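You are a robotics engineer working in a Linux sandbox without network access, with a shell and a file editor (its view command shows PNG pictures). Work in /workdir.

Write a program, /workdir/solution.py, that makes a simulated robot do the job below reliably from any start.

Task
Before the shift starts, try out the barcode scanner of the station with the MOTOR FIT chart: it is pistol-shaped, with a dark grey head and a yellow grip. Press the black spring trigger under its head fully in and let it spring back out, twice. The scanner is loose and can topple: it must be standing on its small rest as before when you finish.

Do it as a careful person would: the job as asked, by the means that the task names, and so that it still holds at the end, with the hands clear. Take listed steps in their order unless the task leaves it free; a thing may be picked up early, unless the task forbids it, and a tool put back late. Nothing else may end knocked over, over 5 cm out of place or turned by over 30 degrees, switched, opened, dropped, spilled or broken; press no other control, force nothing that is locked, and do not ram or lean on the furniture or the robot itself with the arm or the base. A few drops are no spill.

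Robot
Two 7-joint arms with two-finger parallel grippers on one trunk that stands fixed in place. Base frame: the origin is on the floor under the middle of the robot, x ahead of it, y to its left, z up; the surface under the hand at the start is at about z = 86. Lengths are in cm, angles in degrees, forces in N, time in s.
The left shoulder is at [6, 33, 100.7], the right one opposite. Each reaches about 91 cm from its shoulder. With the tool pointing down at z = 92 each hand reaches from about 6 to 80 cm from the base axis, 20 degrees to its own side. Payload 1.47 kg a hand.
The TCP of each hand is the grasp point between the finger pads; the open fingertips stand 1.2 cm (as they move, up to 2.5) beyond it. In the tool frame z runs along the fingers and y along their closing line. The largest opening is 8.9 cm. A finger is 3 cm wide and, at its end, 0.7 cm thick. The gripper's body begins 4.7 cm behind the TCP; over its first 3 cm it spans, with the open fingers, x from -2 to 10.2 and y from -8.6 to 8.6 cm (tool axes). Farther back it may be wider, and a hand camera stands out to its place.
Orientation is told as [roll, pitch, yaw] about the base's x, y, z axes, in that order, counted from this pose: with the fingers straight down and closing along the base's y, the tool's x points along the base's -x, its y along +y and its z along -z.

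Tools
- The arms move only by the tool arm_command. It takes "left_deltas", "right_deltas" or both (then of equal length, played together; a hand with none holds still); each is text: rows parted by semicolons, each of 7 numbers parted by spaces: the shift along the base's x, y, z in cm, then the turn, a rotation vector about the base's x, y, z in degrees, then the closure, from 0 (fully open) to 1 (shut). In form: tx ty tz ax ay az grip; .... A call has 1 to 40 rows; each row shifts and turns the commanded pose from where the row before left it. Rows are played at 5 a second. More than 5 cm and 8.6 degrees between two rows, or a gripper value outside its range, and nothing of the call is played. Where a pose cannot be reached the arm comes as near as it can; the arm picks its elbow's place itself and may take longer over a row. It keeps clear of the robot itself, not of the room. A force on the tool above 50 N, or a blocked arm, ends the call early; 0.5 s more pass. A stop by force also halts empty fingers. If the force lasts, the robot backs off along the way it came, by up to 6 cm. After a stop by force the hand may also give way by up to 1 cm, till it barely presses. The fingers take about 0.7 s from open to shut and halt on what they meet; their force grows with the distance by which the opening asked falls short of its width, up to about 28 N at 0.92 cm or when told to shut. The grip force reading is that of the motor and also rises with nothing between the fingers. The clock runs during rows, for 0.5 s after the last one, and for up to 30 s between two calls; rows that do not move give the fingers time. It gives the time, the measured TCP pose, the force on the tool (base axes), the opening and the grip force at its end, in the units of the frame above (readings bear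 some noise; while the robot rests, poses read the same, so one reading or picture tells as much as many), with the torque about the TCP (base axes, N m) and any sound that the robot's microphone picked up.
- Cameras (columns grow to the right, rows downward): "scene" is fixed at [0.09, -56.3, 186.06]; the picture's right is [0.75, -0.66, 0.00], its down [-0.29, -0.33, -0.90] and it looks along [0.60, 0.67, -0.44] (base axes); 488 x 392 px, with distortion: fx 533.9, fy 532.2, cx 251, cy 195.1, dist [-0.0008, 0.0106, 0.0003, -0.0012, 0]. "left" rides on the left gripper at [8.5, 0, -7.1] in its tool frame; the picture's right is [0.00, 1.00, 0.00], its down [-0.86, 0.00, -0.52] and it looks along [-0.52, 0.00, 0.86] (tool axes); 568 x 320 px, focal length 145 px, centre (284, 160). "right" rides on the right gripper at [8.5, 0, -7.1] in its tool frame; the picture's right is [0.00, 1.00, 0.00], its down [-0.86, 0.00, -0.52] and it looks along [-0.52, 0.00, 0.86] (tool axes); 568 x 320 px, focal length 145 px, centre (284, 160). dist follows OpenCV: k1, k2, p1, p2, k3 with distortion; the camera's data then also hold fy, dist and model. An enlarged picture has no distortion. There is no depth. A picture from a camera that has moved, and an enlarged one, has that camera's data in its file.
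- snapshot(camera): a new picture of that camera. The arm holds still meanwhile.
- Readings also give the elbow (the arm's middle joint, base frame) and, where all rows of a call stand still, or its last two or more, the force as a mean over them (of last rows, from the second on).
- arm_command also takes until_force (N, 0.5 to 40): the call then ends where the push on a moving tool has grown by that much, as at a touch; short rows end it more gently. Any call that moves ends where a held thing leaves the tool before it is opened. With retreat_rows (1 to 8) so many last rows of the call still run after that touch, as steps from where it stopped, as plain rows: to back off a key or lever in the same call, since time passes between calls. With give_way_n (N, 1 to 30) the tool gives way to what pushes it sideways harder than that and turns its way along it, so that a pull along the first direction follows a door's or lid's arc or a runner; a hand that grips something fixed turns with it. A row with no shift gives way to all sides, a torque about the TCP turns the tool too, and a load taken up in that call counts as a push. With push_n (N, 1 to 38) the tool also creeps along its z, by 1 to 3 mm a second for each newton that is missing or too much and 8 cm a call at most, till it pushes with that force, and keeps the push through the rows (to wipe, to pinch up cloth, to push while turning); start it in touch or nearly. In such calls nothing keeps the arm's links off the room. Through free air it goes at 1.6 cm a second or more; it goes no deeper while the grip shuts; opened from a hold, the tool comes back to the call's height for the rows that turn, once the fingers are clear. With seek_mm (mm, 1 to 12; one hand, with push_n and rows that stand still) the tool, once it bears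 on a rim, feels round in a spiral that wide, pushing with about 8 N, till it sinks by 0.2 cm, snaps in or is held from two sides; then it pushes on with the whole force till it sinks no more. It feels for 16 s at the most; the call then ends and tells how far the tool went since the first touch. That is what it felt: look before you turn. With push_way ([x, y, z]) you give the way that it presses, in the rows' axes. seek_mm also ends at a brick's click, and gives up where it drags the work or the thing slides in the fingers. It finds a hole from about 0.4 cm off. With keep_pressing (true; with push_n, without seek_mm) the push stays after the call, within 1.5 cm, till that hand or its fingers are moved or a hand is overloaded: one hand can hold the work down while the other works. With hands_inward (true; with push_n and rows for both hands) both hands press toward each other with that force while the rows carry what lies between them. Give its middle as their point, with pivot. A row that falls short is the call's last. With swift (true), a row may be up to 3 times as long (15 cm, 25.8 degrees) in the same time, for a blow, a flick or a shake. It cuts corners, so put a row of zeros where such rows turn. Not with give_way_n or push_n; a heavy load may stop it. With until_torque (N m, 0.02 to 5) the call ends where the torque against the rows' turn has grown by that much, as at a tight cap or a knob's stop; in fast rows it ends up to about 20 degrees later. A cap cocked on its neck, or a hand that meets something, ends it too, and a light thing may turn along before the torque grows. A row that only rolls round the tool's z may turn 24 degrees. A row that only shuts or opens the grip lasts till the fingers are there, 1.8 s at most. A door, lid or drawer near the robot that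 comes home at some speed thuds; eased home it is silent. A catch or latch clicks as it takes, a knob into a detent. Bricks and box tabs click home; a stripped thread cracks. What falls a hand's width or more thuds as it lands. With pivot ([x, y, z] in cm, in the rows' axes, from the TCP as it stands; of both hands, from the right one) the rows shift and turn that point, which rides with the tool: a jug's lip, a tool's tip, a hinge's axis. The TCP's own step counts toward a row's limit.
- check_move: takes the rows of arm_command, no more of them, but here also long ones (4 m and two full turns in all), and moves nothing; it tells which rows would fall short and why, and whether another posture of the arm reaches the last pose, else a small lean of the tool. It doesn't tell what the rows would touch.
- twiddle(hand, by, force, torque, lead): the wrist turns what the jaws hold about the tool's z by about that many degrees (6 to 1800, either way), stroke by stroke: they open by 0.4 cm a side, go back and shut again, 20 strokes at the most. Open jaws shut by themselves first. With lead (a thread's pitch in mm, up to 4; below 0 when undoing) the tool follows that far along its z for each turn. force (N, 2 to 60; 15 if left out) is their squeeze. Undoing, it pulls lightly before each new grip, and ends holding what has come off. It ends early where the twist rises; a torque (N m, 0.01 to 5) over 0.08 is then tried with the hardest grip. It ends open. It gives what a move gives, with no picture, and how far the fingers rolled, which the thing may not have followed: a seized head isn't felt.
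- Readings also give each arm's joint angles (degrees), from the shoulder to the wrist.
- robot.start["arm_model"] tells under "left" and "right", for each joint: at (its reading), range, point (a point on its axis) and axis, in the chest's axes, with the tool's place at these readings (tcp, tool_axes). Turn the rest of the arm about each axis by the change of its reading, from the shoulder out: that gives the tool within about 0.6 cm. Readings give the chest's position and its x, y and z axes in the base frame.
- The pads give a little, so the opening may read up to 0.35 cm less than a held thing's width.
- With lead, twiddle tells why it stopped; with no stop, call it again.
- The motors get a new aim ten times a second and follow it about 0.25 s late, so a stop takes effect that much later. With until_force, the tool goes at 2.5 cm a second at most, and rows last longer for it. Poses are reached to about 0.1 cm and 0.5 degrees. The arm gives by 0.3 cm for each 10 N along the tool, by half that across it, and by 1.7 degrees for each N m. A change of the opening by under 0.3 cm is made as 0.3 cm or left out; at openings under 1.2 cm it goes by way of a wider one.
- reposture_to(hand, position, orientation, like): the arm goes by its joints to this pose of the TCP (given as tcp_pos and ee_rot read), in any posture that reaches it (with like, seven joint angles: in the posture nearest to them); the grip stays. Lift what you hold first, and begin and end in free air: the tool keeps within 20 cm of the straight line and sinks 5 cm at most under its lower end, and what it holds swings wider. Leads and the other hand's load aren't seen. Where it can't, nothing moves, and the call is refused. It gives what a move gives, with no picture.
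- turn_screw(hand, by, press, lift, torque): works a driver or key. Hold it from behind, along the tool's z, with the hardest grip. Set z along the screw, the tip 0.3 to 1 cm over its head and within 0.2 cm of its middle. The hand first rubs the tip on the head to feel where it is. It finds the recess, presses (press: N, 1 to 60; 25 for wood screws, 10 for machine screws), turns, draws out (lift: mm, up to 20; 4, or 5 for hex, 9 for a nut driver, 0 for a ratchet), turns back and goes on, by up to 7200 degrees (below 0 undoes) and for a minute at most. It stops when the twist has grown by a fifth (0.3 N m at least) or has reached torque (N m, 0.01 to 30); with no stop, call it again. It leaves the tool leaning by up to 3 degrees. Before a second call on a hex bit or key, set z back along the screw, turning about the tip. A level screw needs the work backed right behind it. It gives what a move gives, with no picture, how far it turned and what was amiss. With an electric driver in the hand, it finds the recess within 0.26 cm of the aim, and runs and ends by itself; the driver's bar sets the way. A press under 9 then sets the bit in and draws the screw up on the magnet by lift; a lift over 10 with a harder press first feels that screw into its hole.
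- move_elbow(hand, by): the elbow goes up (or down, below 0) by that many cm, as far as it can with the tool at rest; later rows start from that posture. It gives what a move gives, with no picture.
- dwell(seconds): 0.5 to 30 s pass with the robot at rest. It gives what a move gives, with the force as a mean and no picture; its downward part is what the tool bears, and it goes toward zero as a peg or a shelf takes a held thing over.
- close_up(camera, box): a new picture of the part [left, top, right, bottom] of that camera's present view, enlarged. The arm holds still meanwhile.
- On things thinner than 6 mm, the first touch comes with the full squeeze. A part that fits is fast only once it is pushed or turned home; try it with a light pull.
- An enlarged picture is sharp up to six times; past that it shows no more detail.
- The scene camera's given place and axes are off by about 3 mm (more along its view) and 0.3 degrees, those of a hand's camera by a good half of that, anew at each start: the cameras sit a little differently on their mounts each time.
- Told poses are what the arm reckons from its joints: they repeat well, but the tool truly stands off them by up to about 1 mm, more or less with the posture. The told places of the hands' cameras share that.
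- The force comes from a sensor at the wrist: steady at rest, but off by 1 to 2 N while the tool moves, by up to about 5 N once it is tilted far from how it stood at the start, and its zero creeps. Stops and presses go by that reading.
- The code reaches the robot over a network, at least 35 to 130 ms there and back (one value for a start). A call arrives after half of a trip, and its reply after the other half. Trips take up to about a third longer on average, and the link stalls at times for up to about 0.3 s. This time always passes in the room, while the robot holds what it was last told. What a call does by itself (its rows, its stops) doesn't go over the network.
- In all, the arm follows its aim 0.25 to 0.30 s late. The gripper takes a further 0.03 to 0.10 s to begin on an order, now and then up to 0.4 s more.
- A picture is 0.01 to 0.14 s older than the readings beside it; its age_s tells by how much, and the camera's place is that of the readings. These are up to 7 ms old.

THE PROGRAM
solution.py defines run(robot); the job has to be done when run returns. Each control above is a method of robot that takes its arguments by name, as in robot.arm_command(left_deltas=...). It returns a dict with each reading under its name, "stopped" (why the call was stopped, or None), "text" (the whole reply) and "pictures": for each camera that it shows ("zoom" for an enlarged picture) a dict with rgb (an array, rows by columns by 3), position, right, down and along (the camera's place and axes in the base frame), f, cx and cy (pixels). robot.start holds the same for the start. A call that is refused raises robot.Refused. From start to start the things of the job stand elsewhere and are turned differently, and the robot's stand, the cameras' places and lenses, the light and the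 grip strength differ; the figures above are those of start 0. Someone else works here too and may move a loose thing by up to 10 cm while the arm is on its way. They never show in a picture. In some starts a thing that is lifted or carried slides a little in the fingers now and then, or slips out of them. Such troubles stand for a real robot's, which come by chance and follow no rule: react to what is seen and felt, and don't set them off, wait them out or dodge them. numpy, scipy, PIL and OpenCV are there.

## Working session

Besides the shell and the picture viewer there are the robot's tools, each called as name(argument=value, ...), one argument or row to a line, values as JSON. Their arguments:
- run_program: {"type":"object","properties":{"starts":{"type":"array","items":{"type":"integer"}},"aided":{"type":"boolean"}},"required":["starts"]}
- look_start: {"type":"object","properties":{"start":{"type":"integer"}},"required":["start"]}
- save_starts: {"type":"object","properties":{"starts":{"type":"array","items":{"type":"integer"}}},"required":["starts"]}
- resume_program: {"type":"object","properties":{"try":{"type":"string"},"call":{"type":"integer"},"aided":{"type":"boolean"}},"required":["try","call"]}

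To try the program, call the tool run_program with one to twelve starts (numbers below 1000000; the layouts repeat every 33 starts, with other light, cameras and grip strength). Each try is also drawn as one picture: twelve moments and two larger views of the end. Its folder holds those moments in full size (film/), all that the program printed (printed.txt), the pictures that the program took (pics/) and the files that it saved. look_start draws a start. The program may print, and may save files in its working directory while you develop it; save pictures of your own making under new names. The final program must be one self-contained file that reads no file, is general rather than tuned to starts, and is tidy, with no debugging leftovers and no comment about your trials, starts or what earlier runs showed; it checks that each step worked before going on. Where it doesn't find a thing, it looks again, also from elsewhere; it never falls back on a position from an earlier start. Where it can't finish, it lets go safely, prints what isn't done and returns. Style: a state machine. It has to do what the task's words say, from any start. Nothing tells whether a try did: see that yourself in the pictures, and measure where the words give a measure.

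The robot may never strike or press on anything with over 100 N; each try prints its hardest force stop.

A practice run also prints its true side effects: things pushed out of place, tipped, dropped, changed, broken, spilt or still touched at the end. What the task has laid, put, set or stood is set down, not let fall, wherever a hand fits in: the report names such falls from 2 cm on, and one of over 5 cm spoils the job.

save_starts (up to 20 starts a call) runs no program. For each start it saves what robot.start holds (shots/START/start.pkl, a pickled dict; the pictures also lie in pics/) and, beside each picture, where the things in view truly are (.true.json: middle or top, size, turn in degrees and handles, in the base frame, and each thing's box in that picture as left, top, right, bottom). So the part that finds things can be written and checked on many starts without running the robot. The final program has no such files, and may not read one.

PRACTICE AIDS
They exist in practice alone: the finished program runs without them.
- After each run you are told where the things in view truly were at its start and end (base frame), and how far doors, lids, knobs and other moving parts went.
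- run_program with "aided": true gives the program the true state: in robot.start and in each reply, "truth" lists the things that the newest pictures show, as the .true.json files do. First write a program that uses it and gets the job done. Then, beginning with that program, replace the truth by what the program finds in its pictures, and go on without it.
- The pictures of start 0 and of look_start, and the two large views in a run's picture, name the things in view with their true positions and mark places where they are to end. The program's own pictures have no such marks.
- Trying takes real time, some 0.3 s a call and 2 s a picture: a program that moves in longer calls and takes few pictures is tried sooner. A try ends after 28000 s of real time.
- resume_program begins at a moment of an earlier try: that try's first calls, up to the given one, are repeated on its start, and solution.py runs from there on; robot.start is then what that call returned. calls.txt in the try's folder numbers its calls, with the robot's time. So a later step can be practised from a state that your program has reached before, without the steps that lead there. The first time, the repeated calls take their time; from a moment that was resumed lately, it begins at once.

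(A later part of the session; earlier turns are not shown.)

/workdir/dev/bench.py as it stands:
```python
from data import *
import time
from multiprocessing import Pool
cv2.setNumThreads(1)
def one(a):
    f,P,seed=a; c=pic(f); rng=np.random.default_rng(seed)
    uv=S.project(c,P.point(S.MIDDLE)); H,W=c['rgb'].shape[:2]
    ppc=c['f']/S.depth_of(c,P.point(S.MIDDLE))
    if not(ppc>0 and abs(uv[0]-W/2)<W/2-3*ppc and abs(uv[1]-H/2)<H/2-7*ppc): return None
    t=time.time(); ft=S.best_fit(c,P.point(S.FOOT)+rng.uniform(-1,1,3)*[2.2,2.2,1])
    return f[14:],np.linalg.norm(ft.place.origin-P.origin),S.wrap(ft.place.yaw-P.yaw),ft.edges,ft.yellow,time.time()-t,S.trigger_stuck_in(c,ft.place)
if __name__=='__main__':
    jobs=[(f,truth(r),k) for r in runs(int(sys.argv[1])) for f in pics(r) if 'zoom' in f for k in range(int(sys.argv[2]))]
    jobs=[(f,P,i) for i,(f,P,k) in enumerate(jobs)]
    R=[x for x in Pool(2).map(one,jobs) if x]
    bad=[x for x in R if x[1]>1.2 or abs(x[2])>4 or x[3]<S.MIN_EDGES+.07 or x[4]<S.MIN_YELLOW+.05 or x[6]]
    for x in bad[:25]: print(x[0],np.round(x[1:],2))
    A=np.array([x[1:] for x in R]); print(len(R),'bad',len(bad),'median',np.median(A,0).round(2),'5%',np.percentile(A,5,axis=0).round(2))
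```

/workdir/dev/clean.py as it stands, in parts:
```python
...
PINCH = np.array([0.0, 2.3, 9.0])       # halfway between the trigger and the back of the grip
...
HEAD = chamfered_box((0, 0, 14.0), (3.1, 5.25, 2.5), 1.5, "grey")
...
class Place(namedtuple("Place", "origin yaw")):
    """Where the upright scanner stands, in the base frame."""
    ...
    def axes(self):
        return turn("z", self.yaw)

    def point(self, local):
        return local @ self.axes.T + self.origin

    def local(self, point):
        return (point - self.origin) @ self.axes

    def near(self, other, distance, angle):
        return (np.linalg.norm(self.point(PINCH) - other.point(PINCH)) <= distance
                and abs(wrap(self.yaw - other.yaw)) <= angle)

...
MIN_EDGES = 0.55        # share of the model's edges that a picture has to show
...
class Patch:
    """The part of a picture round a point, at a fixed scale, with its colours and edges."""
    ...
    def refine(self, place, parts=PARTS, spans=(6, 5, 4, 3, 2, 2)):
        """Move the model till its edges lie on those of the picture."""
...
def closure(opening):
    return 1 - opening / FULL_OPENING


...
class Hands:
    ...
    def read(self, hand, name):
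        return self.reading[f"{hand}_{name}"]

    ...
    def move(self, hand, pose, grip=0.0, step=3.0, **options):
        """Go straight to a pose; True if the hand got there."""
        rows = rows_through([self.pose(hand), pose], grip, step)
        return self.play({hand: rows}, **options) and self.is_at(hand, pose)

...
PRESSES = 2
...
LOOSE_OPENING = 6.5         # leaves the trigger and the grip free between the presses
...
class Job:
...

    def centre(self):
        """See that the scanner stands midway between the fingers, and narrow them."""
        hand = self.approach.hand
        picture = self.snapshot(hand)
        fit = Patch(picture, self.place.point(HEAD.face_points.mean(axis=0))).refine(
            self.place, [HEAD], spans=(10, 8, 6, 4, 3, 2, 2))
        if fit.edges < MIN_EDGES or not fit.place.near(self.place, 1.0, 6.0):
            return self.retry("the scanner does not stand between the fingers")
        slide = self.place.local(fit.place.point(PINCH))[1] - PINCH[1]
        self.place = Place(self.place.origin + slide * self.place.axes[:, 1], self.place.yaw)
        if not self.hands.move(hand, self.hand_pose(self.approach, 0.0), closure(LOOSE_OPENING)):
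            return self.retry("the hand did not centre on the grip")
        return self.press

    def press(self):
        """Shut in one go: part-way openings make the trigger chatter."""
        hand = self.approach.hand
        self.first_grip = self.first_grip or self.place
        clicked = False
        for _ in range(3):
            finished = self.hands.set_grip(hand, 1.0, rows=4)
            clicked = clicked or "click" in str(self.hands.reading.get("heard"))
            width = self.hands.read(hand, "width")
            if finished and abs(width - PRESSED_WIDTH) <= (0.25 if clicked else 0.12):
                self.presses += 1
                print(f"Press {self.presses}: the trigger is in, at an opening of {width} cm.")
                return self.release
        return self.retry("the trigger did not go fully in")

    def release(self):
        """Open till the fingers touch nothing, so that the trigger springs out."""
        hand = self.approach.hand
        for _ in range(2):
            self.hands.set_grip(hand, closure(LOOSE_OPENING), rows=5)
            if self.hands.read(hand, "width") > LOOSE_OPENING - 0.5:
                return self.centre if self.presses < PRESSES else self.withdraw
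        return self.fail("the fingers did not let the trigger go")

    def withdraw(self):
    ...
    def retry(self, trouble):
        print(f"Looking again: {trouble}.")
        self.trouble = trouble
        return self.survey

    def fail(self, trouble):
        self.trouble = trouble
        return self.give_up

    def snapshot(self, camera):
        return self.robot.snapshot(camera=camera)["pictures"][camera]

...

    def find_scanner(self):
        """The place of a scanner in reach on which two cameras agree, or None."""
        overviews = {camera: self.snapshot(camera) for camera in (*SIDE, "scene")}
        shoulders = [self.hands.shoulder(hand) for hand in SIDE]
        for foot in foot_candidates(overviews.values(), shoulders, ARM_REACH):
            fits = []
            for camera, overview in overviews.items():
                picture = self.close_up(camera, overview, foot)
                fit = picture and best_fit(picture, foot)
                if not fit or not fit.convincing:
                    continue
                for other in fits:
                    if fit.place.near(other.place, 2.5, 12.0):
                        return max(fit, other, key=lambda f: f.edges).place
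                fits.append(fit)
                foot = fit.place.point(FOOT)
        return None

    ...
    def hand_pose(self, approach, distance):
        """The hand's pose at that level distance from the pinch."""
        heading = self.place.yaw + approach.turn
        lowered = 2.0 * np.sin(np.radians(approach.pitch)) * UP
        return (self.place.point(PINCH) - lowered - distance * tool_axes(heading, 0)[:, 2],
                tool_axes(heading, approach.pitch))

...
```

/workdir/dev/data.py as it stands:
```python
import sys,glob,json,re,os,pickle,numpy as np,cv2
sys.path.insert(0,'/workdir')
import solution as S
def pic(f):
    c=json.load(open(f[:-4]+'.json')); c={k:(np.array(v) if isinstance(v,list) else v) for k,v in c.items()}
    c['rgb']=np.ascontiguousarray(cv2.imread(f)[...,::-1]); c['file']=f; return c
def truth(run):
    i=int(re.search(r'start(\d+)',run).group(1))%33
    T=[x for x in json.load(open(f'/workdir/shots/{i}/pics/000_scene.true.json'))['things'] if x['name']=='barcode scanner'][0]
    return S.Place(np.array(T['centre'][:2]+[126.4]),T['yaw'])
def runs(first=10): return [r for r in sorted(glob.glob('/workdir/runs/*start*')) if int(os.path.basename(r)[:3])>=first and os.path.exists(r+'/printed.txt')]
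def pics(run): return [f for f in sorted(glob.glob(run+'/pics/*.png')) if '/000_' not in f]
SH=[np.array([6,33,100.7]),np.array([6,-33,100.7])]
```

run_program(
  starts=[9922,9923,9924,9925,9926,9927,9928,9929,9930,9931,9932],
)

```text
start 9922: the program ran to its end; ended at 37 s after 27 calls; force stops 0; side effects: none; picture: runs/015_start9922/film.png
truly, at the start (base frame, cm): motor station scanner trigger middle [64.6, -19.1, 136.1], slid to -0.0 (shut 0.0, open 0.4); barcode scanner middle [65.0, -19.5, 134.6], turned 49.0 degrees; pump cover middle [60.2, -35.5, 110.4], turned -90.0 degrees; parts crate middle [65.2, -39.2, 118.0], turned -90.0 degrees; pump cover middle [65.6, -35.5, 113.0], turned -90.0 degrees; pump motor middle [57.2, 41.1, 92.7], turned -81.0 degrees; pump cover middle [71.1, -35.5, 115.5], turned -90.0 degrees; actuator housing middle [51.0, 23.0, 88.5], turned -88.0 degrees; job card middle [50.0, -27.0, 86.0], turned -85.0 degrees; pump motor middle [49.1, 57.0, 92.7], turned -77.0 degrees; pump motor middle [57.2, 49.0, 92.7], turned -82.0 degrees; motor station start button middle [60.6, -33.5, 91.6], slid to -0.0 (shut 0.0, open 0.4); rusty valve with a torn seal middle [46.0, 11.0, 88.1], turned -60.0 degrees; pump motor middle [65.2, 41.0, 92.7], turned -82.0 degrees
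truly, at the end (base frame, cm): motor station scanner trigger middle [64.7, -19.1, 136.1], slid to -0.0 (shut 0.0, open 0.4); barcode scanner middle [65.2, -19.5, 134.6], turned 49.0 degrees; parts crate middle [65.2, -39.2, 118.0], turned -90.0 degrees; pump cover middle [60.2, -35.5, 110.4], turned -90.0 degrees; pump cover middle [65.6, -35.5, 113.0], turned -90.0 degrees; motor station emergency stop middle [68.9, 24.3, 156.7], slid to -0.0 (shut 0.0, open 0.8); pump cover middle [65.6, -42.9, 113.0], turned -90.0 degrees; pump cover middle [71.1, -35.5, 115.5], turned -90.0 degrees; motor station mode switch middle [70.1, 34.0, 156.9], turned to 0.0 degrees (shut 0.0, open 90.0); pump cover middle [71.1, -42.9, 115.5], turned -90.0 degrees; front instruction leaf middle [71.2, -31.4, 166.0], turned to 0.0 degrees (shut 0.0, open 95.0); middle instruction leaf middle [72.1, -33.1, 166.0], turned to 0.0 degrees (shut 0.0, open 91.0); back instruction leaf middle [73.0, -34.8, 166.0], turned to 0.0 degrees (shut 0.0, open 87.0)
truly, parts that move: motor station scanner trigger slides from 0 (shut) to 4 (open) mm: -0 at the start, -0 to 4 on the way, -0 at the end; motor station start button slides from 0 (shut) to 4 (open) mm: -0 at the start, -0 to -0 on the way, -0 at the end; motor station emergency stop slides from 0 (shut) to 8 (open) mm: -0 at the start, -0 to -0 on the way, -0 at the end; motor station mode switch turns from 0 (shut) to 90 (open) degrees: 0 at the start, 0 to 0 on the way, 0 at the end; front instruction leaf turns from 0 (shut) to 95 (open) degrees: 0 at the start, 0 to 0 on the way, 0 at the end; middle instruction leaf turns from 0 (shut) to 91 (open) degrees: 0 at the start, 0 to 0 on the way, 0 at the end; back instruction leaf turns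 from 0 (shut) to 87 (open) degrees: 0 at the start, 0 to 0 on the way, 0 at the end; motor station nutrunner slides from 0 (shut) to 210 (open) mm: -0 at the start, -0 to -0 on the way, -0 at the end
The scanner stands at [64.8, -19.5, 126.6], turned 49 degrees.
Press 1: the trigger is in, at an opening of 4.41 cm.
Press 2: the trigger is in, at an opening of 4.41 cm.
Done: the trigger was pressed twice and the scanner stands on its rest.

start 9923: the program ran to its end; ended at 41 s after 27 calls; force stops 0; side effects: none; picture: runs/015_start9923/film.png
truly, at the start (base frame, cm): motor station scanner trigger middle [70.5, -9.7, 136.1], slid to -0.0 (shut 0.0, open 0.4); barcode scanner middle [71.1, -9.5, 134.6], turned 108.0 degrees; pump cover middle [65.2, -25.5, 110.4], turned -90.0 degrees; parts crate middle [70.2, -29.2, 118.0], turned -90.0 degrees; pump cover middle [70.6, -25.5, 113.0], turned -90.0 degrees; rusty valve with a torn seal middle [51.0, 21.0, 88.1], turned -60.0 degrees; actuator housing middle [56.0, 33.0, 88.5], turned -88.0 degrees; non-return valve middle [53.4, 14.2, 88.5], turned 17.0 degrees; pump cover middle [76.1, -25.5, 115.5], turned -90.0 degrees
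truly, at the end (base frame, cm): motor station scanner trigger middle [70.4, -9.7, 136.1], slid to -0.0 (shut 0.0, open 0.4); barcode scanner middle [71.0, -9.5, 134.6], turned 107.0 degrees; parts crate middle [70.2, -29.2, 118.0], turned -90.0 degrees; pump cover middle [65.2, -25.5, 110.4], turned -90.0 degrees; pump cover middle [65.2, -32.9, 110.4], turned -90.0 degrees; pump cover middle [70.6, -25.5, 113.0], turned -90.0 degrees; pump cover middle [70.6, -32.9, 113.0], turned -90.0 degrees; motor station emergency stop middle [73.9, 34.3, 156.7], slid to -0.0 (shut 0.0, open 0.8); pump cover middle [76.1, -25.5, 115.5], turned -90.0 degrees; pump cover middle [76.1, -32.9, 115.5], turned -90.0 degrees; motor station mode switch middle [75.1, 44.0, 156.9], turned to 0.0 degrees (shut 0.0, open 90.0)
truly, parts that move: motor station scanner trigger slides from 0 (shut) to 4 (open) mm: -0 at the start, -0 to 4 on the way, -0 at the end; motor station emergency stop slides from 0 (shut) to 8 (open) mm: -0 at the start, -0 to -0 on the way, -0 at the end; motor station mode switch turns from 0 (shut) to 90 (open) degrees: 0 at the start, 0 to 0 on the way, 0 at the end; motor station nutrunner slides from 0 (shut) to 210 (open) mm: -0 at the start, -0 to -0 on the way, -0 at the end; front instruction leaf turns from 0 (shut) to 95 (open) degrees: 0 at the start, 0 to 0 on the way, 0 at the end; middle instruction leaf turns from 0 (shut) to 91 (open) degrees: 0 at the start, 0 to 0 on the way, 0 at the end; back instruction leaf turns from 0 (shut) to 87 (open) degrees: 0 at the start, 0 to 0 on the way, 0 at the end; motor station clamp arm turns from -2 (shut) to 70 (open) degrees: 66.4 at the start, 66.4 to 66.4 on the way, 66.4 at the end
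The scanner stands at [71.1, -9.6, 126.2], turned 107 degrees.
Press 1: the trigger is in, at an opening of 4.37 cm.
Press 2: the trigger is in, at an opening of 4.37 cm.
Done: the trigger was pressed twice and the scanner stands on its rest.

start 9924: the program ran to its end; ended at 40 s after 27 calls; force stops 0; side effects: none; picture: runs/015_start9924/film.png
truly, at the start (base frame, cm): motor station scanner trigger middle [64.8, -18.3, 136.1], slid to -0.0 (shut 0.0, open 0.4); barcode scanner middle [65.2, -18.8, 134.6], turned 35.0 degrees; parts crate middle [65.2, -39.2, 118.0], turned -90.0 degrees; pump cover middle [65.6, -35.5, 113.0], turned -90.0 degrees; pump motor middle [57.2, 41.1, 92.7], turned -81.0 degrees; pump cover middle [71.1, -35.5, 115.5], turned -90.0 degrees; pump cover middle [71.1, -42.9, 115.5], turned -90.0 degrees; actuator housing middle [51.0, 23.0, 88.5], turned -88.0 degrees; job card middle [50.0, -27.0, 86.0], turned -85.0 degrees; pump motor middle [49.1, 57.0, 92.7], turned -77.0 degrees; pump motor middle [57.2, 49.0, 92.7], turned -82.0 degrees; motor station start button middle [60.6, -33.5, 91.6], slid to -0.0 (shut 0.0, open 0.4); rusty valve with a torn seal middle [46.0, 11.0, 88.1], turned -60.0 degrees; pump motor middle [65.2, 41.0, 92.7], turned -82.0 degrees
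truly, at the end (base frame, cm): motor station scanner trigger middle [64.9, -18.4, 136.1], slid to -0.0 (shut 0.0, open 0.4); barcode scanner middle [65.2, -18.9, 134.6], turned 35.0 degrees; parts crate middle [65.2, -39.2, 118.0], turned -90.0 degrees; pump cover middle [60.2, -35.5, 110.4], turned -90.0 degrees; pump cover middle [65.6, -35.5, 113.0], turned -90.0 degrees; motor station emergency stop middle [68.9, 24.3, 156.7], slid to -0.0 (shut 0.0, open 0.8); pump cover middle [65.6, -42.9, 113.0], turned -90.0 degrees; pump cover middle [71.1, -35.5, 115.5], turned -90.0 degrees; motor station mode switch middle [70.1, 34.0, 156.9], turned to 0.0 degrees (shut 0.0, open 90.0); motor station reset button middle [71.0, 30.4, 157.1], slid to -0.0 (shut 0.0, open 0.4); pump cover middle [71.1, -42.9, 115.5], turned -90.0 degrees; front instruction leaf middle [71.2, -31.4, 166.0], turned to 0.0 degrees (shut 0.0, open 95.0); middle instruction leaf middle [72.1, -33.1, 166.0], turned to 0.0 degrees (shut 0.0, open 91.0); back instruction leaf middle [73.0, -34.8, 166.0], turned to 0.0 degrees (shut 0.0, open 87.0)
truly, parts that move: motor station scanner trigger slides from 0 (shut) to 4 (open) mm: -0 at the start, -0 to 4 on the way, -0 at the end; motor station start button slides from 0 (shut) to 4 (open) mm: -0 at the start, -0 to -0 on the way, -0 at the end; motor station emergency stop slides from 0 (shut) to 8 (open) mm: -0 at the start, -0 to -0 on the way, -0 at the end; motor station mode switch turns from 0 (shut) to 90 (open) degrees: 0 at the start, 0 to 0 on the way, 0 at the end; motor station reset button slides from 0 (shut) to 4 (open) mm: -0 at the start, -0 to -0 on the way, -0 at the end; front instruction leaf turns from 0 (shut) to 95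 (open) degrees: 0 at the start, 0 to 0 on the way, 0 at the end; middle instruction leaf turns from 0 (shut) to 91 (open) degrees: 0 at the start, 0 to 0 on the way, 0 at the end; back instruction leaf turns from 0 (shut) to 87 (open) degrees: 0 at the start, 0 to 0 on the way, 0 at the end
The scanner stands at [64.7, -18.7, 126.4], turned 35 degrees.
Press 1: the trigger is in, at an opening of 4.4 cm.
Press 2: the trigger is in, at an opening of 4.4 cm.
Done: the trigger was pressed twice and the scanner stands on its rest.

start 9925: the program ran to its end; ended at 42 s after 27 calls; force stops 0; side effects: none; picture: runs/015_start9925/film.png
truly, at the start (base frame, cm): motor station scanner trigger middle [70.1, -10.1, 136.1], slid to -0.0 (shut 0.0, open 0.4); barcode scanner middle [70.1, -9.5, 134.6], turned -179.0 degrees; parts crate middle [70.2, -29.2, 118.0], turned -90.0 degrees; rusty valve with a torn seal middle [51.0, 21.0, 88.1], turned -60.0 degrees; actuator housing middle [56.0, 33.0, 88.5], turned -88.0 degrees; non-return valve middle [53.4, 14.2, 88.5], turned 17.0 degrees
truly, at the end (base frame, cm): motor station scanner trigger middle [70.1, -9.9, 136.1], slid to -0.0 (shut 0.0, open 0.4); barcode scanner middle [70.1, -9.3, 134.6], turned -179.0 degrees; parts crate middle [70.2, -29.2, 118.0], turned -90.0 degrees; pump cover middle [65.2, -25.5, 110.4], turned -90.0 degrees; pump cover middle [65.2, -32.9, 110.4], turned -90.0 degrees; pump cover middle [70.6, -25.5, 113.0], turned -90.0 degrees; pump cover middle [70.6, -32.9, 113.0], turned -90.0 degrees; motor station emergency stop middle [73.9, 34.3, 156.7], slid to -0.0 (shut 0.0, open 0.8); pump cover middle [76.1, -25.5, 115.5], turned -90.0 degrees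; pump cover middle [76.1, -32.9, 115.5], turned -90.0 degrees; motor station mode switch middle [75.1, 44.0, 156.9], turned to 0.0 degrees (shut 0.0, open 90.0)
truly, parts that move: motor station scanner trigger slides from 0 (shut) to 4 (open) mm: -0 at the start, -0 to 4 on the way, -0 at the end; motor station emergency stop slides from 0 (shut) to 8 (open) mm: -0 at the start, -0 to -0 on the way, -0 at the end; motor station mode switch turns from 0 (shut) to 90 (open) degrees: 0 at the start, 0 to 0 on the way, 0 at the end; front instruction leaf turns from 0 (shut) to 95 (open) degrees: 0 at the start, 0 to 0 on the way, 0 at the end; middle instruction leaf turns from 0 (shut) to 91 (open) degrees: 0 at the start, 0 to 0 on the way, 0 at the end; back instruction leaf turns from 0 (shut) to 87 (open) degrees: 0 at the start, 0 to 0 on the way, 0 at the end; motor station nutrunner slides from 0 (shut) to 210 (open) mm: -0 at the start, -0 to -0 on the way, -0 at the end; motor station clamp pad slides from 0 (shut) to 1 (open) mm: -0 at the start, -0 to -0 on the way, -0 at the end
The scanner stands at [69.7, -9.1, 126.6], turned -179 degrees.
Press 1: the trigger is in, at an opening of 4.39 cm.
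Press 2: the trigger is in, at an opening of 4.39 cm.
Done: the trigger was pressed twice and the scanner stands on its rest.

start 9926: the program ran to its end; ended at 39 s after 27 calls; force stops 0; side effects: none; picture: runs/015_start9926/film.png
truly, at the start (base frame, cm): motor station scanner trigger middle [63.1, -14.6, 136.1], slid to -0.0 (shut 0.0, open 0.4); barcode scanner middle [63.3, -15.2, 134.6], turned 21.0 degrees; parts crate middle [65.2, -34.2, 118.0], turned -90.0 degrees; actuator housing middle [51.0, 28.0, 88.5], turned -88.0 degrees; rusty valve with a torn seal middle [46.0, 16.0, 88.1], turned -60.0 degrees; pump motor middle [57.2, 46.1, 92.7], turned -81.0 degrees; motor station start button middle [60.6, -28.5, 91.6], slid to -0.0 (shut 0.0, open 0.4); job card middle [50.0, -22.0, 86.0], turned -85.0 degrees; pump motor middle [57.2, 54.0, 92.7], turned -82.0 degrees; non-return valve middle [48.4, 9.2, 88.5], turned 17.0 degrees; pump motor middle [49.1, 62.0, 92.7], turned -77.0 degrees
truly, at the end (base frame, cm): motor station scanner trigger middle [63.2, -14.5, 136.1], slid to -0.0 (shut 0.0, open 0.4); barcode scanner middle [63.4, -15.1, 134.6], turned 21.0 degrees; parts crate middle [65.2, -34.2, 118.0], turned -90.0 degrees; pump cover middle [60.2, -30.5, 110.4], turned -90.0 degrees; pump cover middle [60.2, -37.9, 110.4], turned -90.0 degrees; pump cover middle [65.6, -30.5, 113.0], turned -90.0 degrees; pump cover middle [65.6, -37.9, 113.0], turned -90.0 degrees; motor station emergency stop middle [68.9, 29.3, 156.7], slid to -0.0 (shut 0.0, open 0.8); pump cover middle [71.1, -30.5, 115.5], turned -90.0 degrees; pump cover middle [71.1, -37.9, 115.5], turned -90.0 degrees; motor station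 mode switch middle [70.1, 39.0, 156.9], turned to 0.0 degrees (shut 0.0, open 90.0); front instruction leaf middle [71.2, -26.4, 166.0], turned to 0.0 degrees (shut 0.0, open 95.0); middle instruction leaf middle [72.1, -28.1, 166.0], turned to 0.0 degrees (shut 0.0, open 91.0); back instruction leaf middle [73.0, -29.8, 166.0], turned to 0.0 degrees (shut 0.0, open 87.0)
truly, parts that move: motor station scanner trigger slides from 0 (shut) to 4 (open) mm: -0 at the start, -0 to 4 on the way, -0 at the end; motor station start button slides from 0 (shut) to 4 (open) mm: -0 at the start, -0 to -0 on the way, -0 at the end; motor station emergency stop slides from 0 (shut) to 8 (open) mm: -0 at the start, -0 to -0 on the way, -0 at the end; motor station mode switch turns from 0 (shut) to 90 (open) degrees: 0 at the start, 0 to 0 on the way, 0 at the end; front instruction leaf turns from 0 (shut) to 95 (open) degrees: 0 at the start, 0 to 0 on the way, 0 at the end; middle instruction leaf turns from 0 (shut) to 91 (open) degrees: 0 at the start, 0 to 0 on the way, 0 at the end; back instruction leaf turns from 0 (shut) to 87 (open) degrees: 0 at the start, 0 to 0 on the way, 0 at the end; motor station nutrunner slides from 0 (shut) to 210 (open) mm: -0 at the start, -0 to -0 on the way, -0 at the end
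The scanner stands at [63.1, -15.4, 126.4], turned 20 degrees.
Press 1: the trigger is in, at an opening of 4.41 cm.
Press 2: the trigger is in, at an opening of 4.41 cm.
Done: the trigger was pressed twice and the scanner stands on its rest.

start 9927: the program ran to its end; ended at 40 s after 27 calls; force stops 0; side effects: none; picture: runs/015_start9927/film.png
truly, at the start (base frame, cm): motor station scanner trigger middle [62.8, -19.5, 136.1], slid to -0.0 (shut 0.0, open 0.4); barcode scanner middle [63.1, -19.1, 134.6], turned 145.0 degrees; parts crate middle [65.2, -39.2, 118.0], turned -90.0 degrees; pump motor middle [57.2, 41.1, 92.7], turned -81.0 degrees; actuator housing middle [51.0, 23.0, 88.5], turned -88.0 degrees; job card middle [50.0, -27.0, 86.0], turned -85.0 degrees; pump motor middle [49.1, 57.0, 92.7], turned -77.0 degrees; pump motor middle [57.2, 49.0, 92.7], turned -82.0 degrees; motor station start button middle [60.6, -33.5, 91.6], slid to -0.0 (shut 0.0, open 0.4); rusty valve with a torn seal middle [46.0, 11.0, 88.1], turned -60.0 degrees; pump motor middle [65.2, 41.0, 92.7], turned -82.0 degrees
truly, at the end (base frame, cm): motor station scanner trigger middle [62.5, -20.2, 136.1], slid to -0.0 (shut 0.0, open 0.4); barcode scanner middle [62.8, -19.7, 134.6], turned 144.0 degrees; parts crate middle [65.2, -39.2, 118.0], turned -90.0 degrees; pump cover middle [60.2, -35.5, 110.4], turned -90.0 degrees; pump cover middle [65.6, -35.5, 113.0], turned -90.0 degrees; pump cover middle [60.2, -42.9, 110.4], turned -90.0 degrees; motor station emergency stop middle [68.9, 24.3, 156.7], slid to -0.0 (shut 0.0, open 0.8); pump cover middle [65.6, -42.9, 113.0], turned -90.0 degrees; pump cover middle [71.1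, -35.5, 115.5], turned -90.0 degrees; motor station mode switch middle [70.1, 34.0, 156.9], turned to 0.0 degrees (shut 0.0, open 90.0); motor station reset button middle [71.0, 30.4, 157.1], slid to -0.0 (shut 0.0, open 0.4); pump cover middle [71.1, -42.9, 115.5], turned -90.0 degrees; front instruction leaf middle [71.2, -31.4, 166.0], turned to 0.0 degrees (shut 0.0, open 95.0); middle instruction leaf middle [72.1, -33.1, 166.0], turned to 0.0 degrees (shut 0.0, open 91.0); back instruction leaf middle [73.0, -34.8, 166.0], turned to 0.0 degrees (shut 0.0, open 87.0)
truly, parts that move: motor station scanner trigger slides from 0 (shut) to 4 (open) mm: -0 at the start, -0 to 4 on the way, -0 at the end; motor station start button slides from 0 (shut) to 4 (open) mm: -0 at the start, -0 to -0 on the way, -0 at the end; motor station emergency stop slides from 0 (shut) to 8 (open) mm: -0 at the start, -0 to -0 on the way, -0 at the end; motor station mode switch turns from 0 (shut) to 90 (open) degrees: 0 at the start, 0 to 0 on the way, 0 at the end; motor station reset button slides from 0 (shut) to 4 (open) mm: -0 at the start, -0 to -0 on the way, -0 at the end; front instruction leaf turns from 0 (shut) to 95 (open) degrees: 0 at the start, 0 to 0 on the way, 0 at the end; middle instruction leaf turns from 0 (shut) to 91 (open) degrees: 0 at the start, 0 to 0 on the way, 0 at the end; back instruction leaf turns from 0 (shut) to 87 (open) degrees: 0 at the start, 0 to 0 on the way, 0 at the end
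The scanner stands at [63.2, -19.4, 126.2], turned 145 degrees.
Press 1: the trigger is in, at an opening of 4.41 cm.
Press 2: the trigger is in, at an opening of 4.41 cm.
Done: the trigger was pressed twice and the scanner stands on its rest.

start 9928: the program ran to its end; ended at 39 s after 27 calls; force stops 0; side effects: none; picture: runs/015_start9928/film.png
truly, at the start (base frame, cm): motor station scanner trigger middle [66.6, -13.8, 136.1], slid to -0.0 (shut 0.0, open 0.4); barcode scanner middle [66.5, -14.4, 134.6], turned -4.0 degrees; pump cover middle [60.2, -30.5, 110.4], turned -90.0 degrees; pump cover middle [60.2, -37.9, 110.4], turned -90.0 degrees; parts crate middle [65.2, -34.2, 118.0], turned -90.0 degrees; pump cover middle [65.6, -30.5, 113.0], turned -90.0 degrees; pump cover middle [65.6, -37.9, 113.0], turned -90.0 degrees; pump cover middle [71.1, -30.5, 115.5], turned -90.0 degrees; pump cover middle [71.1, -37.9, 115.5], turned -90.0 degrees; actuator housing middle [51.0, 28.0, 88.5], turned -88.0 degrees; rusty valve with a torn seal middle [46.0, 16.0, 88.1], turned -60.0 degrees; pump motor middle [57.2, 46.1, 92.7], turned -81.0 degrees; motor station start button middle [60.6, -28.5, 91.6], slid to -0.0 (shut 0.0, open 0.4); job card middle [50.0, -22.0, 86.0], turned -85.0 degrees; pump motor middle [57.2, 54.0, 92.7], turned -82.0 degrees; non-return valve middle [48.4, 9.2, 88.5], turned 17.0 degrees
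truly, at the end (base frame, cm): motor station scanner trigger middle [66.5, -13.7, 136.1], slid to -0.0 (shut 0.0, open 0.4); barcode scanner middle [66.5, -14.3, 134.6], turned -4.0 degrees; parts crate middle [65.2, -34.2, 118.0], turned -90.0 degrees; pump cover middle [60.2, -30.5, 110.4], turned -90.0 degrees; pump cover middle [60.2, -37.9, 110.4], turned -90.0 degrees; pump cover middle [65.6, -30.5, 113.0], turned -90.0 degrees; pump cover middle [65.6, -37.9, 113.0], turned -90.0 degrees; motor station emergency stop middle [68.9, 29.3, 156.7], slid to -0.0 (shut 0.0, open 0.8); pump cover middle [71.1, -30.5, 115.5], turned -90.0 degrees; pump cover middle [71.1, -37.9, 115.5], turned -90.0 degrees; motor station reset button middle [71.0, 35.4, 157.1], slid to -0.0 (shut 0.0, open 0.4); motor station mode switch middle [70.1, 39.0, 156.9], turned to 0.0 degrees (shut 0.0, open 90.0); front instruction leaf middle [71.2, -26.4, 166.0], turned to 0.0 degrees (shut 0.0, open 95.0); middle instruction leaf middle [72.1, -28.1, 166.0], turned to 0.0 degrees (shut 0.0, open 91.0); back instruction leaf middle [73.0, -29.8, 166.0], turned to 0.0 degrees (shut 0.0, open 87.0)
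truly, parts that move: motor station scanner trigger slides from 0 (shut) to 4 (open) mm: -0 at the start, -0 to 4 on the way, -0 at the end; motor station start button slides from 0 (shut) to 4 (open) mm: -0 at the start, -0 to -0 on the way, -0 at the end; motor station emergency stop slides from 0 (shut) to 8 (open) mm: -0 at the start, -0 to -0 on the way, -0 at the end; motor station reset button slides from 0 (shut) to 4 (open) mm: -0 at the start, -0 to -0 on the way, -0 at the end; motor station mode switch turns from 0 (shut) to 90 (open) degrees: 0 at the start, 0 to 0 on the way, 0 at the end; front instruction leaf turns from 0 (shut) to 95 (open) degrees: 0 at the start, 0 to 0 on the way, 0 at the end; middle instruction leaf turns from 0 (shut) to 91 (open) degrees: 0 at the start, 0 to 0 on the way, 0 at the end; back instruction leaf turns from 0 (shut) to 87 (open) degrees: 0 at the start, 0 to 0 on the way, 0 at the end
The scanner stands at [66.2, -14.4, 126.6], turned -4 degrees.
Press 1: the trigger is in, at an opening of 4.39 cm.
Press 2: the trigger is in, at an opening of 4.44 cm.
Done: the trigger was pressed twice and the scanner stands on its rest.

start 9929: the program ran to its end; ended at 42 s after 27 calls; force stops 0; side effects: none; picture: runs/015_start9929/film.png
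truly, at the start (base frame, cm): motor station scanner trigger middle [76.0, 3.8, 136.1], slid to -0.0 (shut 0.0, open 0.4); barcode scanner middle [76.0, 3.2, 134.6], turned 1.0 degrees; rusty valve with a torn seal middle [56.0, 36.0, 88.1], turned -60.0 degrees; non-return valve middle [58.4, 29.2, 88.5], turned 17.0 degrees; non-return valve middle [58.4, 25.6, 88.5], turned -4.0 degrees; non-return valve middle [58.4, 22.0, 88.5], turned 33.0 degrees
truly, at the end (base frame, cm): motor station scanner trigger middle [76.1, 3.5, 136.1], slid to -0.0 (shut 0.0, open 0.4); barcode scanner middle [76.1, 2.9, 134.6], turned 0.0 degrees; pump cover middle [70.2, -17.9, 110.4], turned -90.0 degrees; parts crate middle [75.2, -14.2, 118.0], turned -90.0 degrees; pump cover middle [70.2, -10.5, 110.4], turned -90.0 degrees; pump cover middle [75.6, -17.9, 113.0], turned -90.0 degrees; pump cover middle [75.6, -10.5, 113.0], turned -90.0 degrees
truly, parts that move: motor station scanner trigger slides from 0 (shut) to 4 (open) mm: -0 at the start, -0 to 4 on the way, -0 at the end; front instruction leaf turns from 0 (shut) to 95 (open) degrees: 0 at the start, 0 to 0 on the way, 0 at the end; middle instruction leaf turns from 0 (shut) to 91 (open) degrees: 0 at the start, 0 to 0 on the way, 0 at the end; motor station nutrunner slides from 0 (shut) to 210 (open) mm: -0 at the start, -0 to -0 on the way, -0 at the end; back instruction leaf turns from 0 (shut) to 87 (open) degrees: 0 at the start, 0 to 0 on the way, 0 at the end; motor station clamp arm turns from -2 (shut) to 70 (open) degrees: 66.4 at the start, 66.4 to 66.4 on the way, 66.4 at the end; motor station toggle clamp turns from 0 (shut) to 70 (open) degrees: 70 at the start, 70 to 70 on the way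, 70 at the end
The scanner stands at [75.9, 3.4, 126.5], turned 2 degrees.
Press 1: the trigger is in, at an opening of 4.4 cm.
Press 2: the trigger is in, at an opening of 4.35 cm.
Done: the trigger was pressed twice and the scanner stands on its rest.

start 9930: the program ran to its end; ended at 41 s after 27 calls; force stops 0; side effects: none; picture: runs/015_start9930/film.png
truly, at the start (base frame, cm): motor station scanner trigger middle [64.7, -15.6, 136.1], slid to -0.0 (shut 0.0, open 0.4); barcode scanner middle [65.3, -15.6, 134.6], turned 97.0 degrees; parts crate middle [65.2, -34.2, 118.0], turned -90.0 degrees; actuator housing middle [51.0, 28.0, 88.5], turned -88.0 degrees; rusty valve with a torn seal middle [46.0, 16.0, 88.1], turned -60.0 degrees; pump motor middle [57.2, 46.1, 92.7], turned -81.0 degrees; motor station start button middle [60.6, -28.5, 91.6], slid to -0.0 (shut 0.0, open 0.4); job card middle [50.0, -22.0, 86.0], turned -85.0 degrees; pump motor middle [57.2, 54.0, 92.7], turned -82.0 degrees; non-return valve middle [48.4, 9.2, 88.5], turned 17.0 degrees; pump motor middle [49.1, 62.0, 92.7], turned -77.0 degrees
truly, at the end (base frame, cm): motor station scanner trigger middle [64.7, -15.7, 136.1], slid to -0.0 (shut 0.0, open 0.4); barcode scanner middle [65.3, -15.6, 134.6], turned 98.0 degrees; parts crate middle [65.2, -34.2, 118.0], turned -90.0 degrees; pump cover middle [60.2, -30.5, 110.4], turned -90.0 degrees; pump cover middle [65.6, -30.5, 113.0], turned -90.0 degrees; pump cover middle [65.6, -37.9, 113.0], turned -90.0 degrees; motor station emergency stop middle [68.9, 29.3, 156.7], slid to -0.0 (shut 0.0, open 0.8); pump cover middle [71.1, -30.5, 115.5], turned -90.0 degrees; pump cover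 middle [71.1, -37.9, 115.5], turned -90.0 degrees; motor station reset button middle [71.0, 35.4, 157.1], slid to -0.0 (shut 0.0, open 0.4); motor station mode switch middle [70.1, 39.0, 156.9], turned to 0.0 degrees (shut 0.0, open 90.0); front instruction leaf middle [71.2, -26.4, 166.0], turned to 0.0 degrees (shut 0.0, open 95.0); middle instruction leaf middle [72.1, -28.1, 166.0], turned to 0.0 degrees (shut 0.0, open 91.0); back instruction leaf middle [73.0, -29.8, 166.0], turned to 0.0 degrees (shut 0.0, open 87.0)
truly, parts that move: motor station scanner trigger slides from 0 (shut) to 4 (open) mm: -0 at the start, -0 to 4 on the way, -0 at the end; motor station start button slides from 0 (shut) to 4 (open) mm: -0 at the start, -0 to -0 on the way, -0 at the end; motor station emergency stop slides from 0 (shut) to 8 (open) mm: -0 at the start, -0 to -0 on the way, -0 at the end; motor station reset button slides from 0 (shut) to 4 (open) mm: -0 at the start, -0 to -0 on the way, -0 at the end; motor station mode switch turns from 0 (shut) to 90 (open) degrees: 0 at the start, 0 to 0 on the way, 0 at the end; front instruction leaf turns from 0 (shut) to 95 (open) degrees: 0 at the start, 0 to 0 on the way, 0 at the end; middle instruction leaf turns from 0 (shut) to 91 (open) degrees: 0 at the start, 0 to 0 on the way, 0 at the end; back instruction leaf turns from 0 (shut) to 87 (open) degrees: 0 at the start, 0 to 0 on the way, 0 at the end
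The scanner stands at [65.2, -15.4, 126.5], turned 97 degrees.
Press 1: the trigger is in, at an opening of 4.42 cm.
Press 2: the trigger is in, at an opening of 4.42 cm.
Done: the trigger was pressed twice and the scanner stands on its rest.

start 9931: the program ran to its end; ended at 42 s after 27 calls; force stops 0; side effects: none; picture: runs/015_start9931/film.png
truly, at the start (base frame, cm): motor station scanner trigger middle [70.2, -9.6, 136.1], slid to -0.0 (shut 0.0, open 0.4); barcode scanner middle [70.8, -9.4, 134.6], turned 107.0 degrees; parts crate middle [70.2, -29.2, 118.0], turned -90.0 degrees; rusty valve with a torn seal middle [51.0, 21.0, 88.1], turned -60.0 degrees; actuator housing middle [56.0, 33.0, 88.5], turned -88.0 degrees; non-return valve middle [53.4, 14.2, 88.5], turned 17.0 degrees
truly, at the end (base frame, cm): motor station scanner trigger middle [69.8, -9.9, 136.1], slid to -0.0 (shut 0.0, open 0.4); barcode scanner middle [70.3, -9.7, 134.6], turned 106.0 degrees; parts crate middle [70.2, -29.2, 118.0], turned -90.0 degrees; pump cover middle [65.2, -25.5, 110.4], turned -90.0 degrees; pump cover middle [65.2, -32.9, 110.4], turned -90.0 degrees; pump cover middle [70.6, -25.5, 113.0], turned -90.0 degrees; pump cover middle [70.6, -32.9, 113.0], turned -90.0 degrees; motor station emergency stop middle [73.9, 34.3, 156.7], slid to -0.0 (shut 0.0, open 0.8); pump cover middle [76.1, -25.5, 115.5], turned -90.0 degrees; pump cover middle [76.1, -32.9, 115.5], turned -90.0 degrees; motor station reset button middle [76.0, 40.4, 157.1], slid to -0.0 (shut 0.0, open 0.4); motor station mode switch middle [75.1, 44.0, 156.9], turned to 0.0 degrees (shut 0.0, open 90.0)
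truly, parts that move: motor station scanner trigger slides from 0 (shut) to 4 (open) mm: -0 at the start, -0 to 4 on the way, -0 at the end; motor station emergency stop slides from 0 (shut) to 8 (open) mm: -0 at the start, -0 to -0 on the way, -0 at the end; motor station reset button slides from 0 (shut) to 4 (open) mm: -0 at the start, -0 to -0 on the way, -0 at the end; motor station mode switch turns from 0 (shut) to 90 (open) degrees: 0 at the start, 0 to 0 on the way, 0 at the end; motor station nutrunner slides from 0 (shut) to 210 (open) mm: -0 at the start, -0 to -0 on the way, -0 at the end; front instruction leaf turns from 0 (shut) to 95 (open) degrees: 0 at the start, 0 to 0 on the way, 0 at the end; middle instruction leaf turns from 0 (shut) to 91 (open) degrees: 0 at the start, 0 to 0 on the way, 0 at the end; back instruction leaf turns from 0 (shut) to 87 (open) degrees: 0 at the start, 0 to 0 on the way, 0 at the end
The scanner stands at [70.5, -9.6, 126.5], turned 106 degrees.
Press 1: the trigger is in, at an opening of 4.41 cm.
Press 2: the trigger is in, at an opening of 4.41 cm.
Done: the trigger was pressed twice and the scanner stands on its rest.

start 9932: the program ran to its end; ended at 42 s after 27 calls; force stops 0; side effects: none; picture: runs/015_start9932/film.png
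truly, at the start (base frame, cm): motor station scanner trigger middle [71.4, -0.1, 136.1], slid to -0.0 (shut 0.0, open 0.4); barcode scanner middle [72.0, -0.2, 134.6], turned 79.0 degrees; rusty valve with a torn seal middle [51.0, 31.0, 88.1], turned -60.0 degrees; non-return valve middle [53.4, 24.2, 88.5], turned 17.0 degrees; parts crate middle [70.2, -19.2, 118.0], turned -90.0 degrees; non-return valve middle [53.4, 20.6, 88.5], turned -4.0 degrees; non-return valve middle [57.0, 24.2, 88.5], turned -169.0 degrees; non-return valve middle [53.4, 17.0, 88.5], turned 33.0 degrees; non-return valve middle [57.0, 20.6, 88.5], turned -21.0 degrees; actuator housing middle [56.0, 43.0, 88.5], turned -88.0 degrees; non-return valve middle [57.0, 17.0, 88.5], turned -36.0 degrees; non-return valve middle [60.6, 24.2, 88.5], turned -44.0 degrees
truly, at the end (base frame, cm): motor station scanner trigger middle [71.2, 0.0, 136.1], slid to -0.0 (shut 0.0, open 0.4); barcode scanner middle [71.8, -0.1, 134.6], turned 80.0 degrees; pump cover middle [65.2, -22.9, 110.4], turned -90.0 degrees; parts crate middle [70.2, -19.2, 118.0], turned -90.0 degrees; pump cover middle [65.2, -15.5, 110.4], turned -90.0 degrees; pump cover middle [70.6, -22.9, 113.0], turned -90.0 degrees; pump cover middle [70.6, -15.5, 113.0], turned -90.0 degrees; pump cover middle [76.1, -22.9, 115.5], turned -90.0 degrees; pump cover middle [76.1, -15.5, 115.5], turned -90.0 degrees; motor station emergency stop middle [73.9, 44.3, 156.7], slid to -0.0 (shut 0.0, open 0.8)
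truly, parts that move: motor station scanner trigger slides from 0 (shut) to 4 (open) mm: -0 at the start, -0 to 4 on the way, -0 at the end; motor station emergency stop slides from 0 (shut) to 8 (open) mm: -0 at the start, -0 to -0 on the way, -0 at the end; front instruction leaf turns from 0 (shut) to 95 (open) degrees: 0 at the start, 0 to 0 on the way, 0 at the end; middle instruction leaf turns from 0 (shut) to 91 (open) degrees: 0 at the start, 0 to 0 on the way, 0 at the end; back instruction leaf turns from 0 (shut) to 87 (open) degrees: 0 at the start, 0 to 0 on the way, 0 at the end; motor station nutrunner slides from 0 (shut) to 210 (open) mm: -0 at the start, -0 to -0 on the way, -0 at the end; motor station toggle clamp turns from 0 (shut) to 70 (open) degrees: 70 at the start, 70 to 70 on the way, 70 at the end; motor station start button slides from 0 (shut) to 4 (open) mm: -0 at the start, -0 to -0 on the way, -0 at the end
The scanner stands at [72.0, -0.1, 126.4], turned 79 degrees.
Press 1: the trigger is in, at an opening of 4.41 cm.
Press 2: the trigger is in, at an opening of 4.41 cm.
Done: the trigger was pressed twice and the scanner stands on its rest.
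```

```bash
cd /workdir; ls runs/015_start9927 ; cat > dev/drift.py <<'E'
from data import *
cv2.setNumThreads(1)
for r in runs(int(sys.argv[1])):
    P=truth(r); ps=[f for f in pics(r) if 'zoom' not in f]
    hand='left' if 'left' in ps[-1] else 'right'
    hs=[pic(f) for f in ps[-3:-1]]
    zs=[pic(f) for f in pics(r) if 'zoom' in f][-3:]
    out=[]
    for c in zs[:2]:
        ft=S.Patch(c,P.point(S.MIDDLE)).refine(P); out.append(P.local(ft.place.point(S.PINCH))[1]-S.PINCH[1])
    for c in hs:
        ft=S.Patch(c,P.point(S.HEAD.face_points.mean(0))).refine(P,[S.HEAD],spans=(10,8,6,4,3,2,2)); out.append(P.local(ft.place.point(S.PINCH))[1]-S.PINCH[1])
    ft=S.Patch(zs[2],P.point(S.MIDDLE)).refine(P); out.append(P.local(ft.place.point(S.PINCH))[1]-S.PINCH[1])
    print(r[14:],hand,int(P.yaw),'y err at 15, 7.5, in1, in2, end15:',np.round(out,2),'press1 %.2f total %.2f'%(out[3]-out[2],out[4]-out[0]))
E
cd dev; OMP_NUM_THREADS=1 python drift.py 13; OMP_NUM_THREADS=1 python bench.py 13 1
```

```text
calls.txt
film
film.png
pics
printed.txt
solution.py
013_start3300 right 25 y err at 15, 7.5, in1, in2, end15: [-0.12 -0.16 -0.08 -0.09 -0.14] press1 -0.02 total -0.02
013_start3301 right 69 y err at 15, 7.5, in1, in2, end15: [ 0.03 -0.   -0.02 -0.18 -0.14] press1 -0.16 total -0.17
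013_start3302 right -7 y err at 15, 7.5, in1, in2, end15: [-0.07 -0.09 -0.09 -0.11 -0.12] press1 -0.03 total -0.05
013_start3303 left -33 y err at 15, 7.5, in1, in2, end15: [0.02 0.01 0.05 0.2  0.28] press1 0.15 total 0.26
013_start3304 right 149 y err at 15, 7.5, in1, in2, end15: [-0.01 -0.06 -0.03  0.07  0.1 ] press1 0.10 total 0.11
013_start3305 left 120 y err at 15, 7.5, in1, in2, end15: [-0.   -0.02 -0.04 -0.03  0.04] press1 0.01 total 0.04
013_start3306 right 4 y err at 15, 7.5, in1, in2, end15: [-0.23 -0.23 -0.25 -0.26 -0.38] press1 -0.01 total -0.15
013_start3307 right -177 y err at 15, 7.5, in1, in2, end15: [ 0.04  0.02  0.02  0.   -0.03] press1 -0.01 total -0.07
013_start3308 right 159 y err at 15, 7.5, in1, in2, end15: [-0.01  0.    0.04  0.12  0.05] press1 0.08 total 0.06
013_start3309 right -148 y err at 15, 7.5, in1, in2, end15: [-0.15 -0.16 -0.15 -0.14 -0.11] press1 0.00 total 0.03
013_start3310 left 145 y err at 15, 7.5, in1, in2, end15: [-0.09 -0.06 -0.06 -0.04 -0.06] press1 0.02 total 0.03
014_start6611 right 161 y err at 15, 7.5, in1, in2, end15: [-0.37 -0.35 -0.35 -0.48 -0.26] press1 -0.13 total 0.11
014_start6612 left 147 y err at 15, 7.5, in1, in2, end15: [0.18 0.13 0.1  0.08 0.18] press1 -0.01 total 0.01
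014_start6613 right 33 y err at 15, 7.5, in1, in2, end15: [-0.06 -0.07 -0.06 -0.19 -0.22] press1 -0.13 total -0.16
014_start6614 right 58 y err at 15, 7.5, in1, in2, end15: [-0.06  0.04  0.02  0.06  0.14] press1 0.04 total 0.20
014_start6615 left 130 y err at 15, 7.5, in1, in2, end15: [-0.11 -0.09 -0.05 -0.08 -0.14] press1 -0.03 total -0.03
014_start6616 right 90 y err at 15, 7.5, in1, in2, end15: [-0.01 -0.03 -0.05 -0.05 -0.03] press1 -0.00 total -0.02
014_start6617 right 34 y err at 15, 7.5, in1, in2, end15: [ 0.02 -0.02 -0.01 -0.02  0.03] press1 -0.00 total 0.01
014_start6618 right 46 y err at 15, 7.5, in1, in2, end15: [-0.12 -0.13 -0.12 -0.18 -0.23] press1 -0.06 total -0.11
014_start6619 right 83 y err at 15, 7.5, in1, in2, end15: [0.11 0.11 0.08 0.17 0.29] press1 0.09 total 0.18
014_start6620 right -136 y err at 15, 7.5, in1, in2, end15: [0.19 0.22 0.21 0.07 0.09] press1 -0.15 total -0.10
014_start6621 left -24 y err at 15, 7.5, in1, in2, end15: [0.2  0.21 0.19 0.44 0.06] press1 0.25 total -0.14
015_start9922 right 49 y err at 15, 7.5, in1, in2, end15: [-0.08 -0.07 -0.07 -0.19 -0.23] press1 -0.11 total -0.15
015_start9923 left 108 y err at 15, 7.5, in1, in2, end15: [0.07 0.03 0.03 0.11 0.14] press1 0.08 total 0.07
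015_start9924 right 35 y err at 15, 7.5, in1, in2, end15: [-0.09 -0.1  -0.05 -0.09 -0.17] press1 -0.04 total -0.08
015_start9925 right -179 y err at 15, 7.5, in1, in2, end15: [-0.13 -0.1  -0.11 -0.22 -0.32] press1 -0.11 total -0.19
015_start9926 right 21 y err at 15, 7.5, in1, in2, end15: [-0.11 -0.09 -0.1  -0.02 -0.06] press1 0.08 total 0.05
015_start9927 right 145 y err at 15, 7.5, in1, in2, end15: [0.42 0.39 0.36 0.69 0.15] press1 0.33 total -0.27
015_start9928 right -4 y err at 15, 7.5, in1, in2, end15: [0.23 0.23 0.21 0.29 0.28] press1 0.09 total 0.05
015_start9929 left 1 y err at 15, 7.5, in1, in2, end15: [-0.23 -0.29 -0.28 -0.43 -0.56] press1 -0.15 total -0.33
015_start9930 left 97 y err at 15, 7.5, in1, in2, end15: [ 0.01 -0.   -0.01  0.02 -0.02] press1 0.03 total -0.04
015_start9931 left 107 y err at 15, 7.5, in1, in2, end15: [0.24 0.28 0.24 0.52 0.04] press1 0.28 total -0.19
015_start9932 right 79 y err at 15, 7.5, in1, in2, end15: [0.1  0.11 0.13 0.15 0.32] press1 0.02 total 0.22
165 bad 0 median [ 0.29 -0.08  0.76  0.97  0.91  0.  ] 5% [ 0.1  -1.    0.68  0.77  0.76  0.  ]
```

```bash
cd /workdir; cp dev/clean.py dev/clean_v1.py; python - <<'E'
s=open('dev/clean.py').read()
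old=s[s.index('    def centre(self):'):s.index('    def press(self):')]
new='''    def centre(self):
        """Shift the hand till the scanner stands midway between the fingers, and narrow them."""
        seen = self.look_between_fingers()
        if not seen:
            return self.retry("the scanner does not stand between the fingers")
        slide = self.place.local(seen.point(PINCH))[1] - PINCH[1]
        self.place = Place(self.place.origin + slide * self.place.axes[:, 1], self.place.yaw)
        if not self.hands.move(self.approach.hand, self.hand_pose(self.approach, 0.0),
                               closure(LOOSE_OPENING)):
            return self.retry("the hand did not centre on the grip")
        return self.press

'''
s=s.replace(old,new)
s=s.replace('''                return self.centre if self.presses < PRESSES else self.withdraw
        return self.fail("the fingers did not let the trigger go")
''','''                return self.confirm if self.presses < PRESSES else self.withdraw
        return self.fail("the fingers did not let the trigger go")

    def confirm(self):
        """See that the scanner still stands; the squeeze has centred it, so the hand stays."""
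        if not self.look_between_fingers():
            return self.retry("the scanner does not stand between the fingers")
        return self.press
''')
s=s.replace('''    def find_scanner(self):
''','''    def look_between_fingers(self):
        """The scanner's place, told by its head, if it stands between the fingers; else None."""
        picture = self.snapshot(self.approach.hand)
        patch = Patch(picture, self.place.point(HEAD.face_points.mean(axis=0)))
        fit = patch.refine(self.place, [HEAD], spans=(10, 8, 6, 4, 3, 2, 2))
        return fit.place if fit.edges >= MIN_EDGES and fit.place.near(self.place, 1.0, 6.0) else None

    def find_scanner(self):
''')
s=s.replace('''        return fit.place if fit.edges >= MIN_EDGES and fit.place.near(self.place, 1.0, 6.0) else None
''','''        standing = fit.edges >= MIN_EDGES and fit.place.near(self.place, 1.0, 6.0)
        return fit.place if standing else None
''')
open('dev/clean.py','w').write(s)
E
cp dev/clean.py solution.py; diff dev/clean_v1.py solution.py; python -c "import solution"; awk 'length>100' solution.py; python -m pyflakes solution.py 2>&1 | head
```

```text
567,572c567,569
<         """See that the scanner stands midway between the fingers, and narrow them."""
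<         hand = self.approach.hand
<         picture = self.snapshot(hand)
<         fit = Patch(picture, self.place.point(HEAD.face_points.mean(axis=0))).refine(
<             self.place, [HEAD], spans=(10, 8, 6, 4, 3, 2, 2))
<         if fit.edges < MIN_EDGES or not fit.place.near(self.place, 1.0, 6.0):
---
>         """Shift the hand till the scanner stands midway between the fingers, and narrow them."""
>         seen = self.look_between_fingers()
>         if not seen:
574c571
<         slide = self.place.local(fit.place.point(PINCH))[1] - PINCH[1]
---
>         slide = self.place.local(seen.point(PINCH))[1] - PINCH[1]
576c573,574
<         if not self.hands.move(hand, self.hand_pose(self.approach, 0.0), closure(LOOSE_OPENING)):
---
>         if not self.hands.move(self.approach.hand, self.hand_pose(self.approach, 0.0),
>                                closure(LOOSE_OPENING)):
601c599
<                 return self.centre if self.presses < PRESSES else self.withdraw
---
>                 return self.confirm if self.presses < PRESSES else self.withdraw
603a602,607
>     def confirm(self):
>         """See that the scanner still stands; the squeeze has centred it, so the hand stays."""
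>         if not self.look_between_fingers():
>             return self.retry("the scanner does not stand between the fingers")
>         return self.press
> 
653a658,665
> 
>     def look_between_fingers(self):
>         """The scanner's place, told by its head, if it stands between the fingers; else None."""
>         picture = self.snapshot(self.approach.hand)
>         patch = Patch(picture, self.place.point(HEAD.face_points.mean(axis=0)))
>         fit = patch.refine(self.place, [HEAD], spans=(10, 8, 6, 4, 3, 2, 2))
>         standing = fit.edges >= MIN_EDGES and fit.place.near(self.place, 1.0, 6.0)
>         return fit.place if standing else None
python3.13: No module named pyflakes
```

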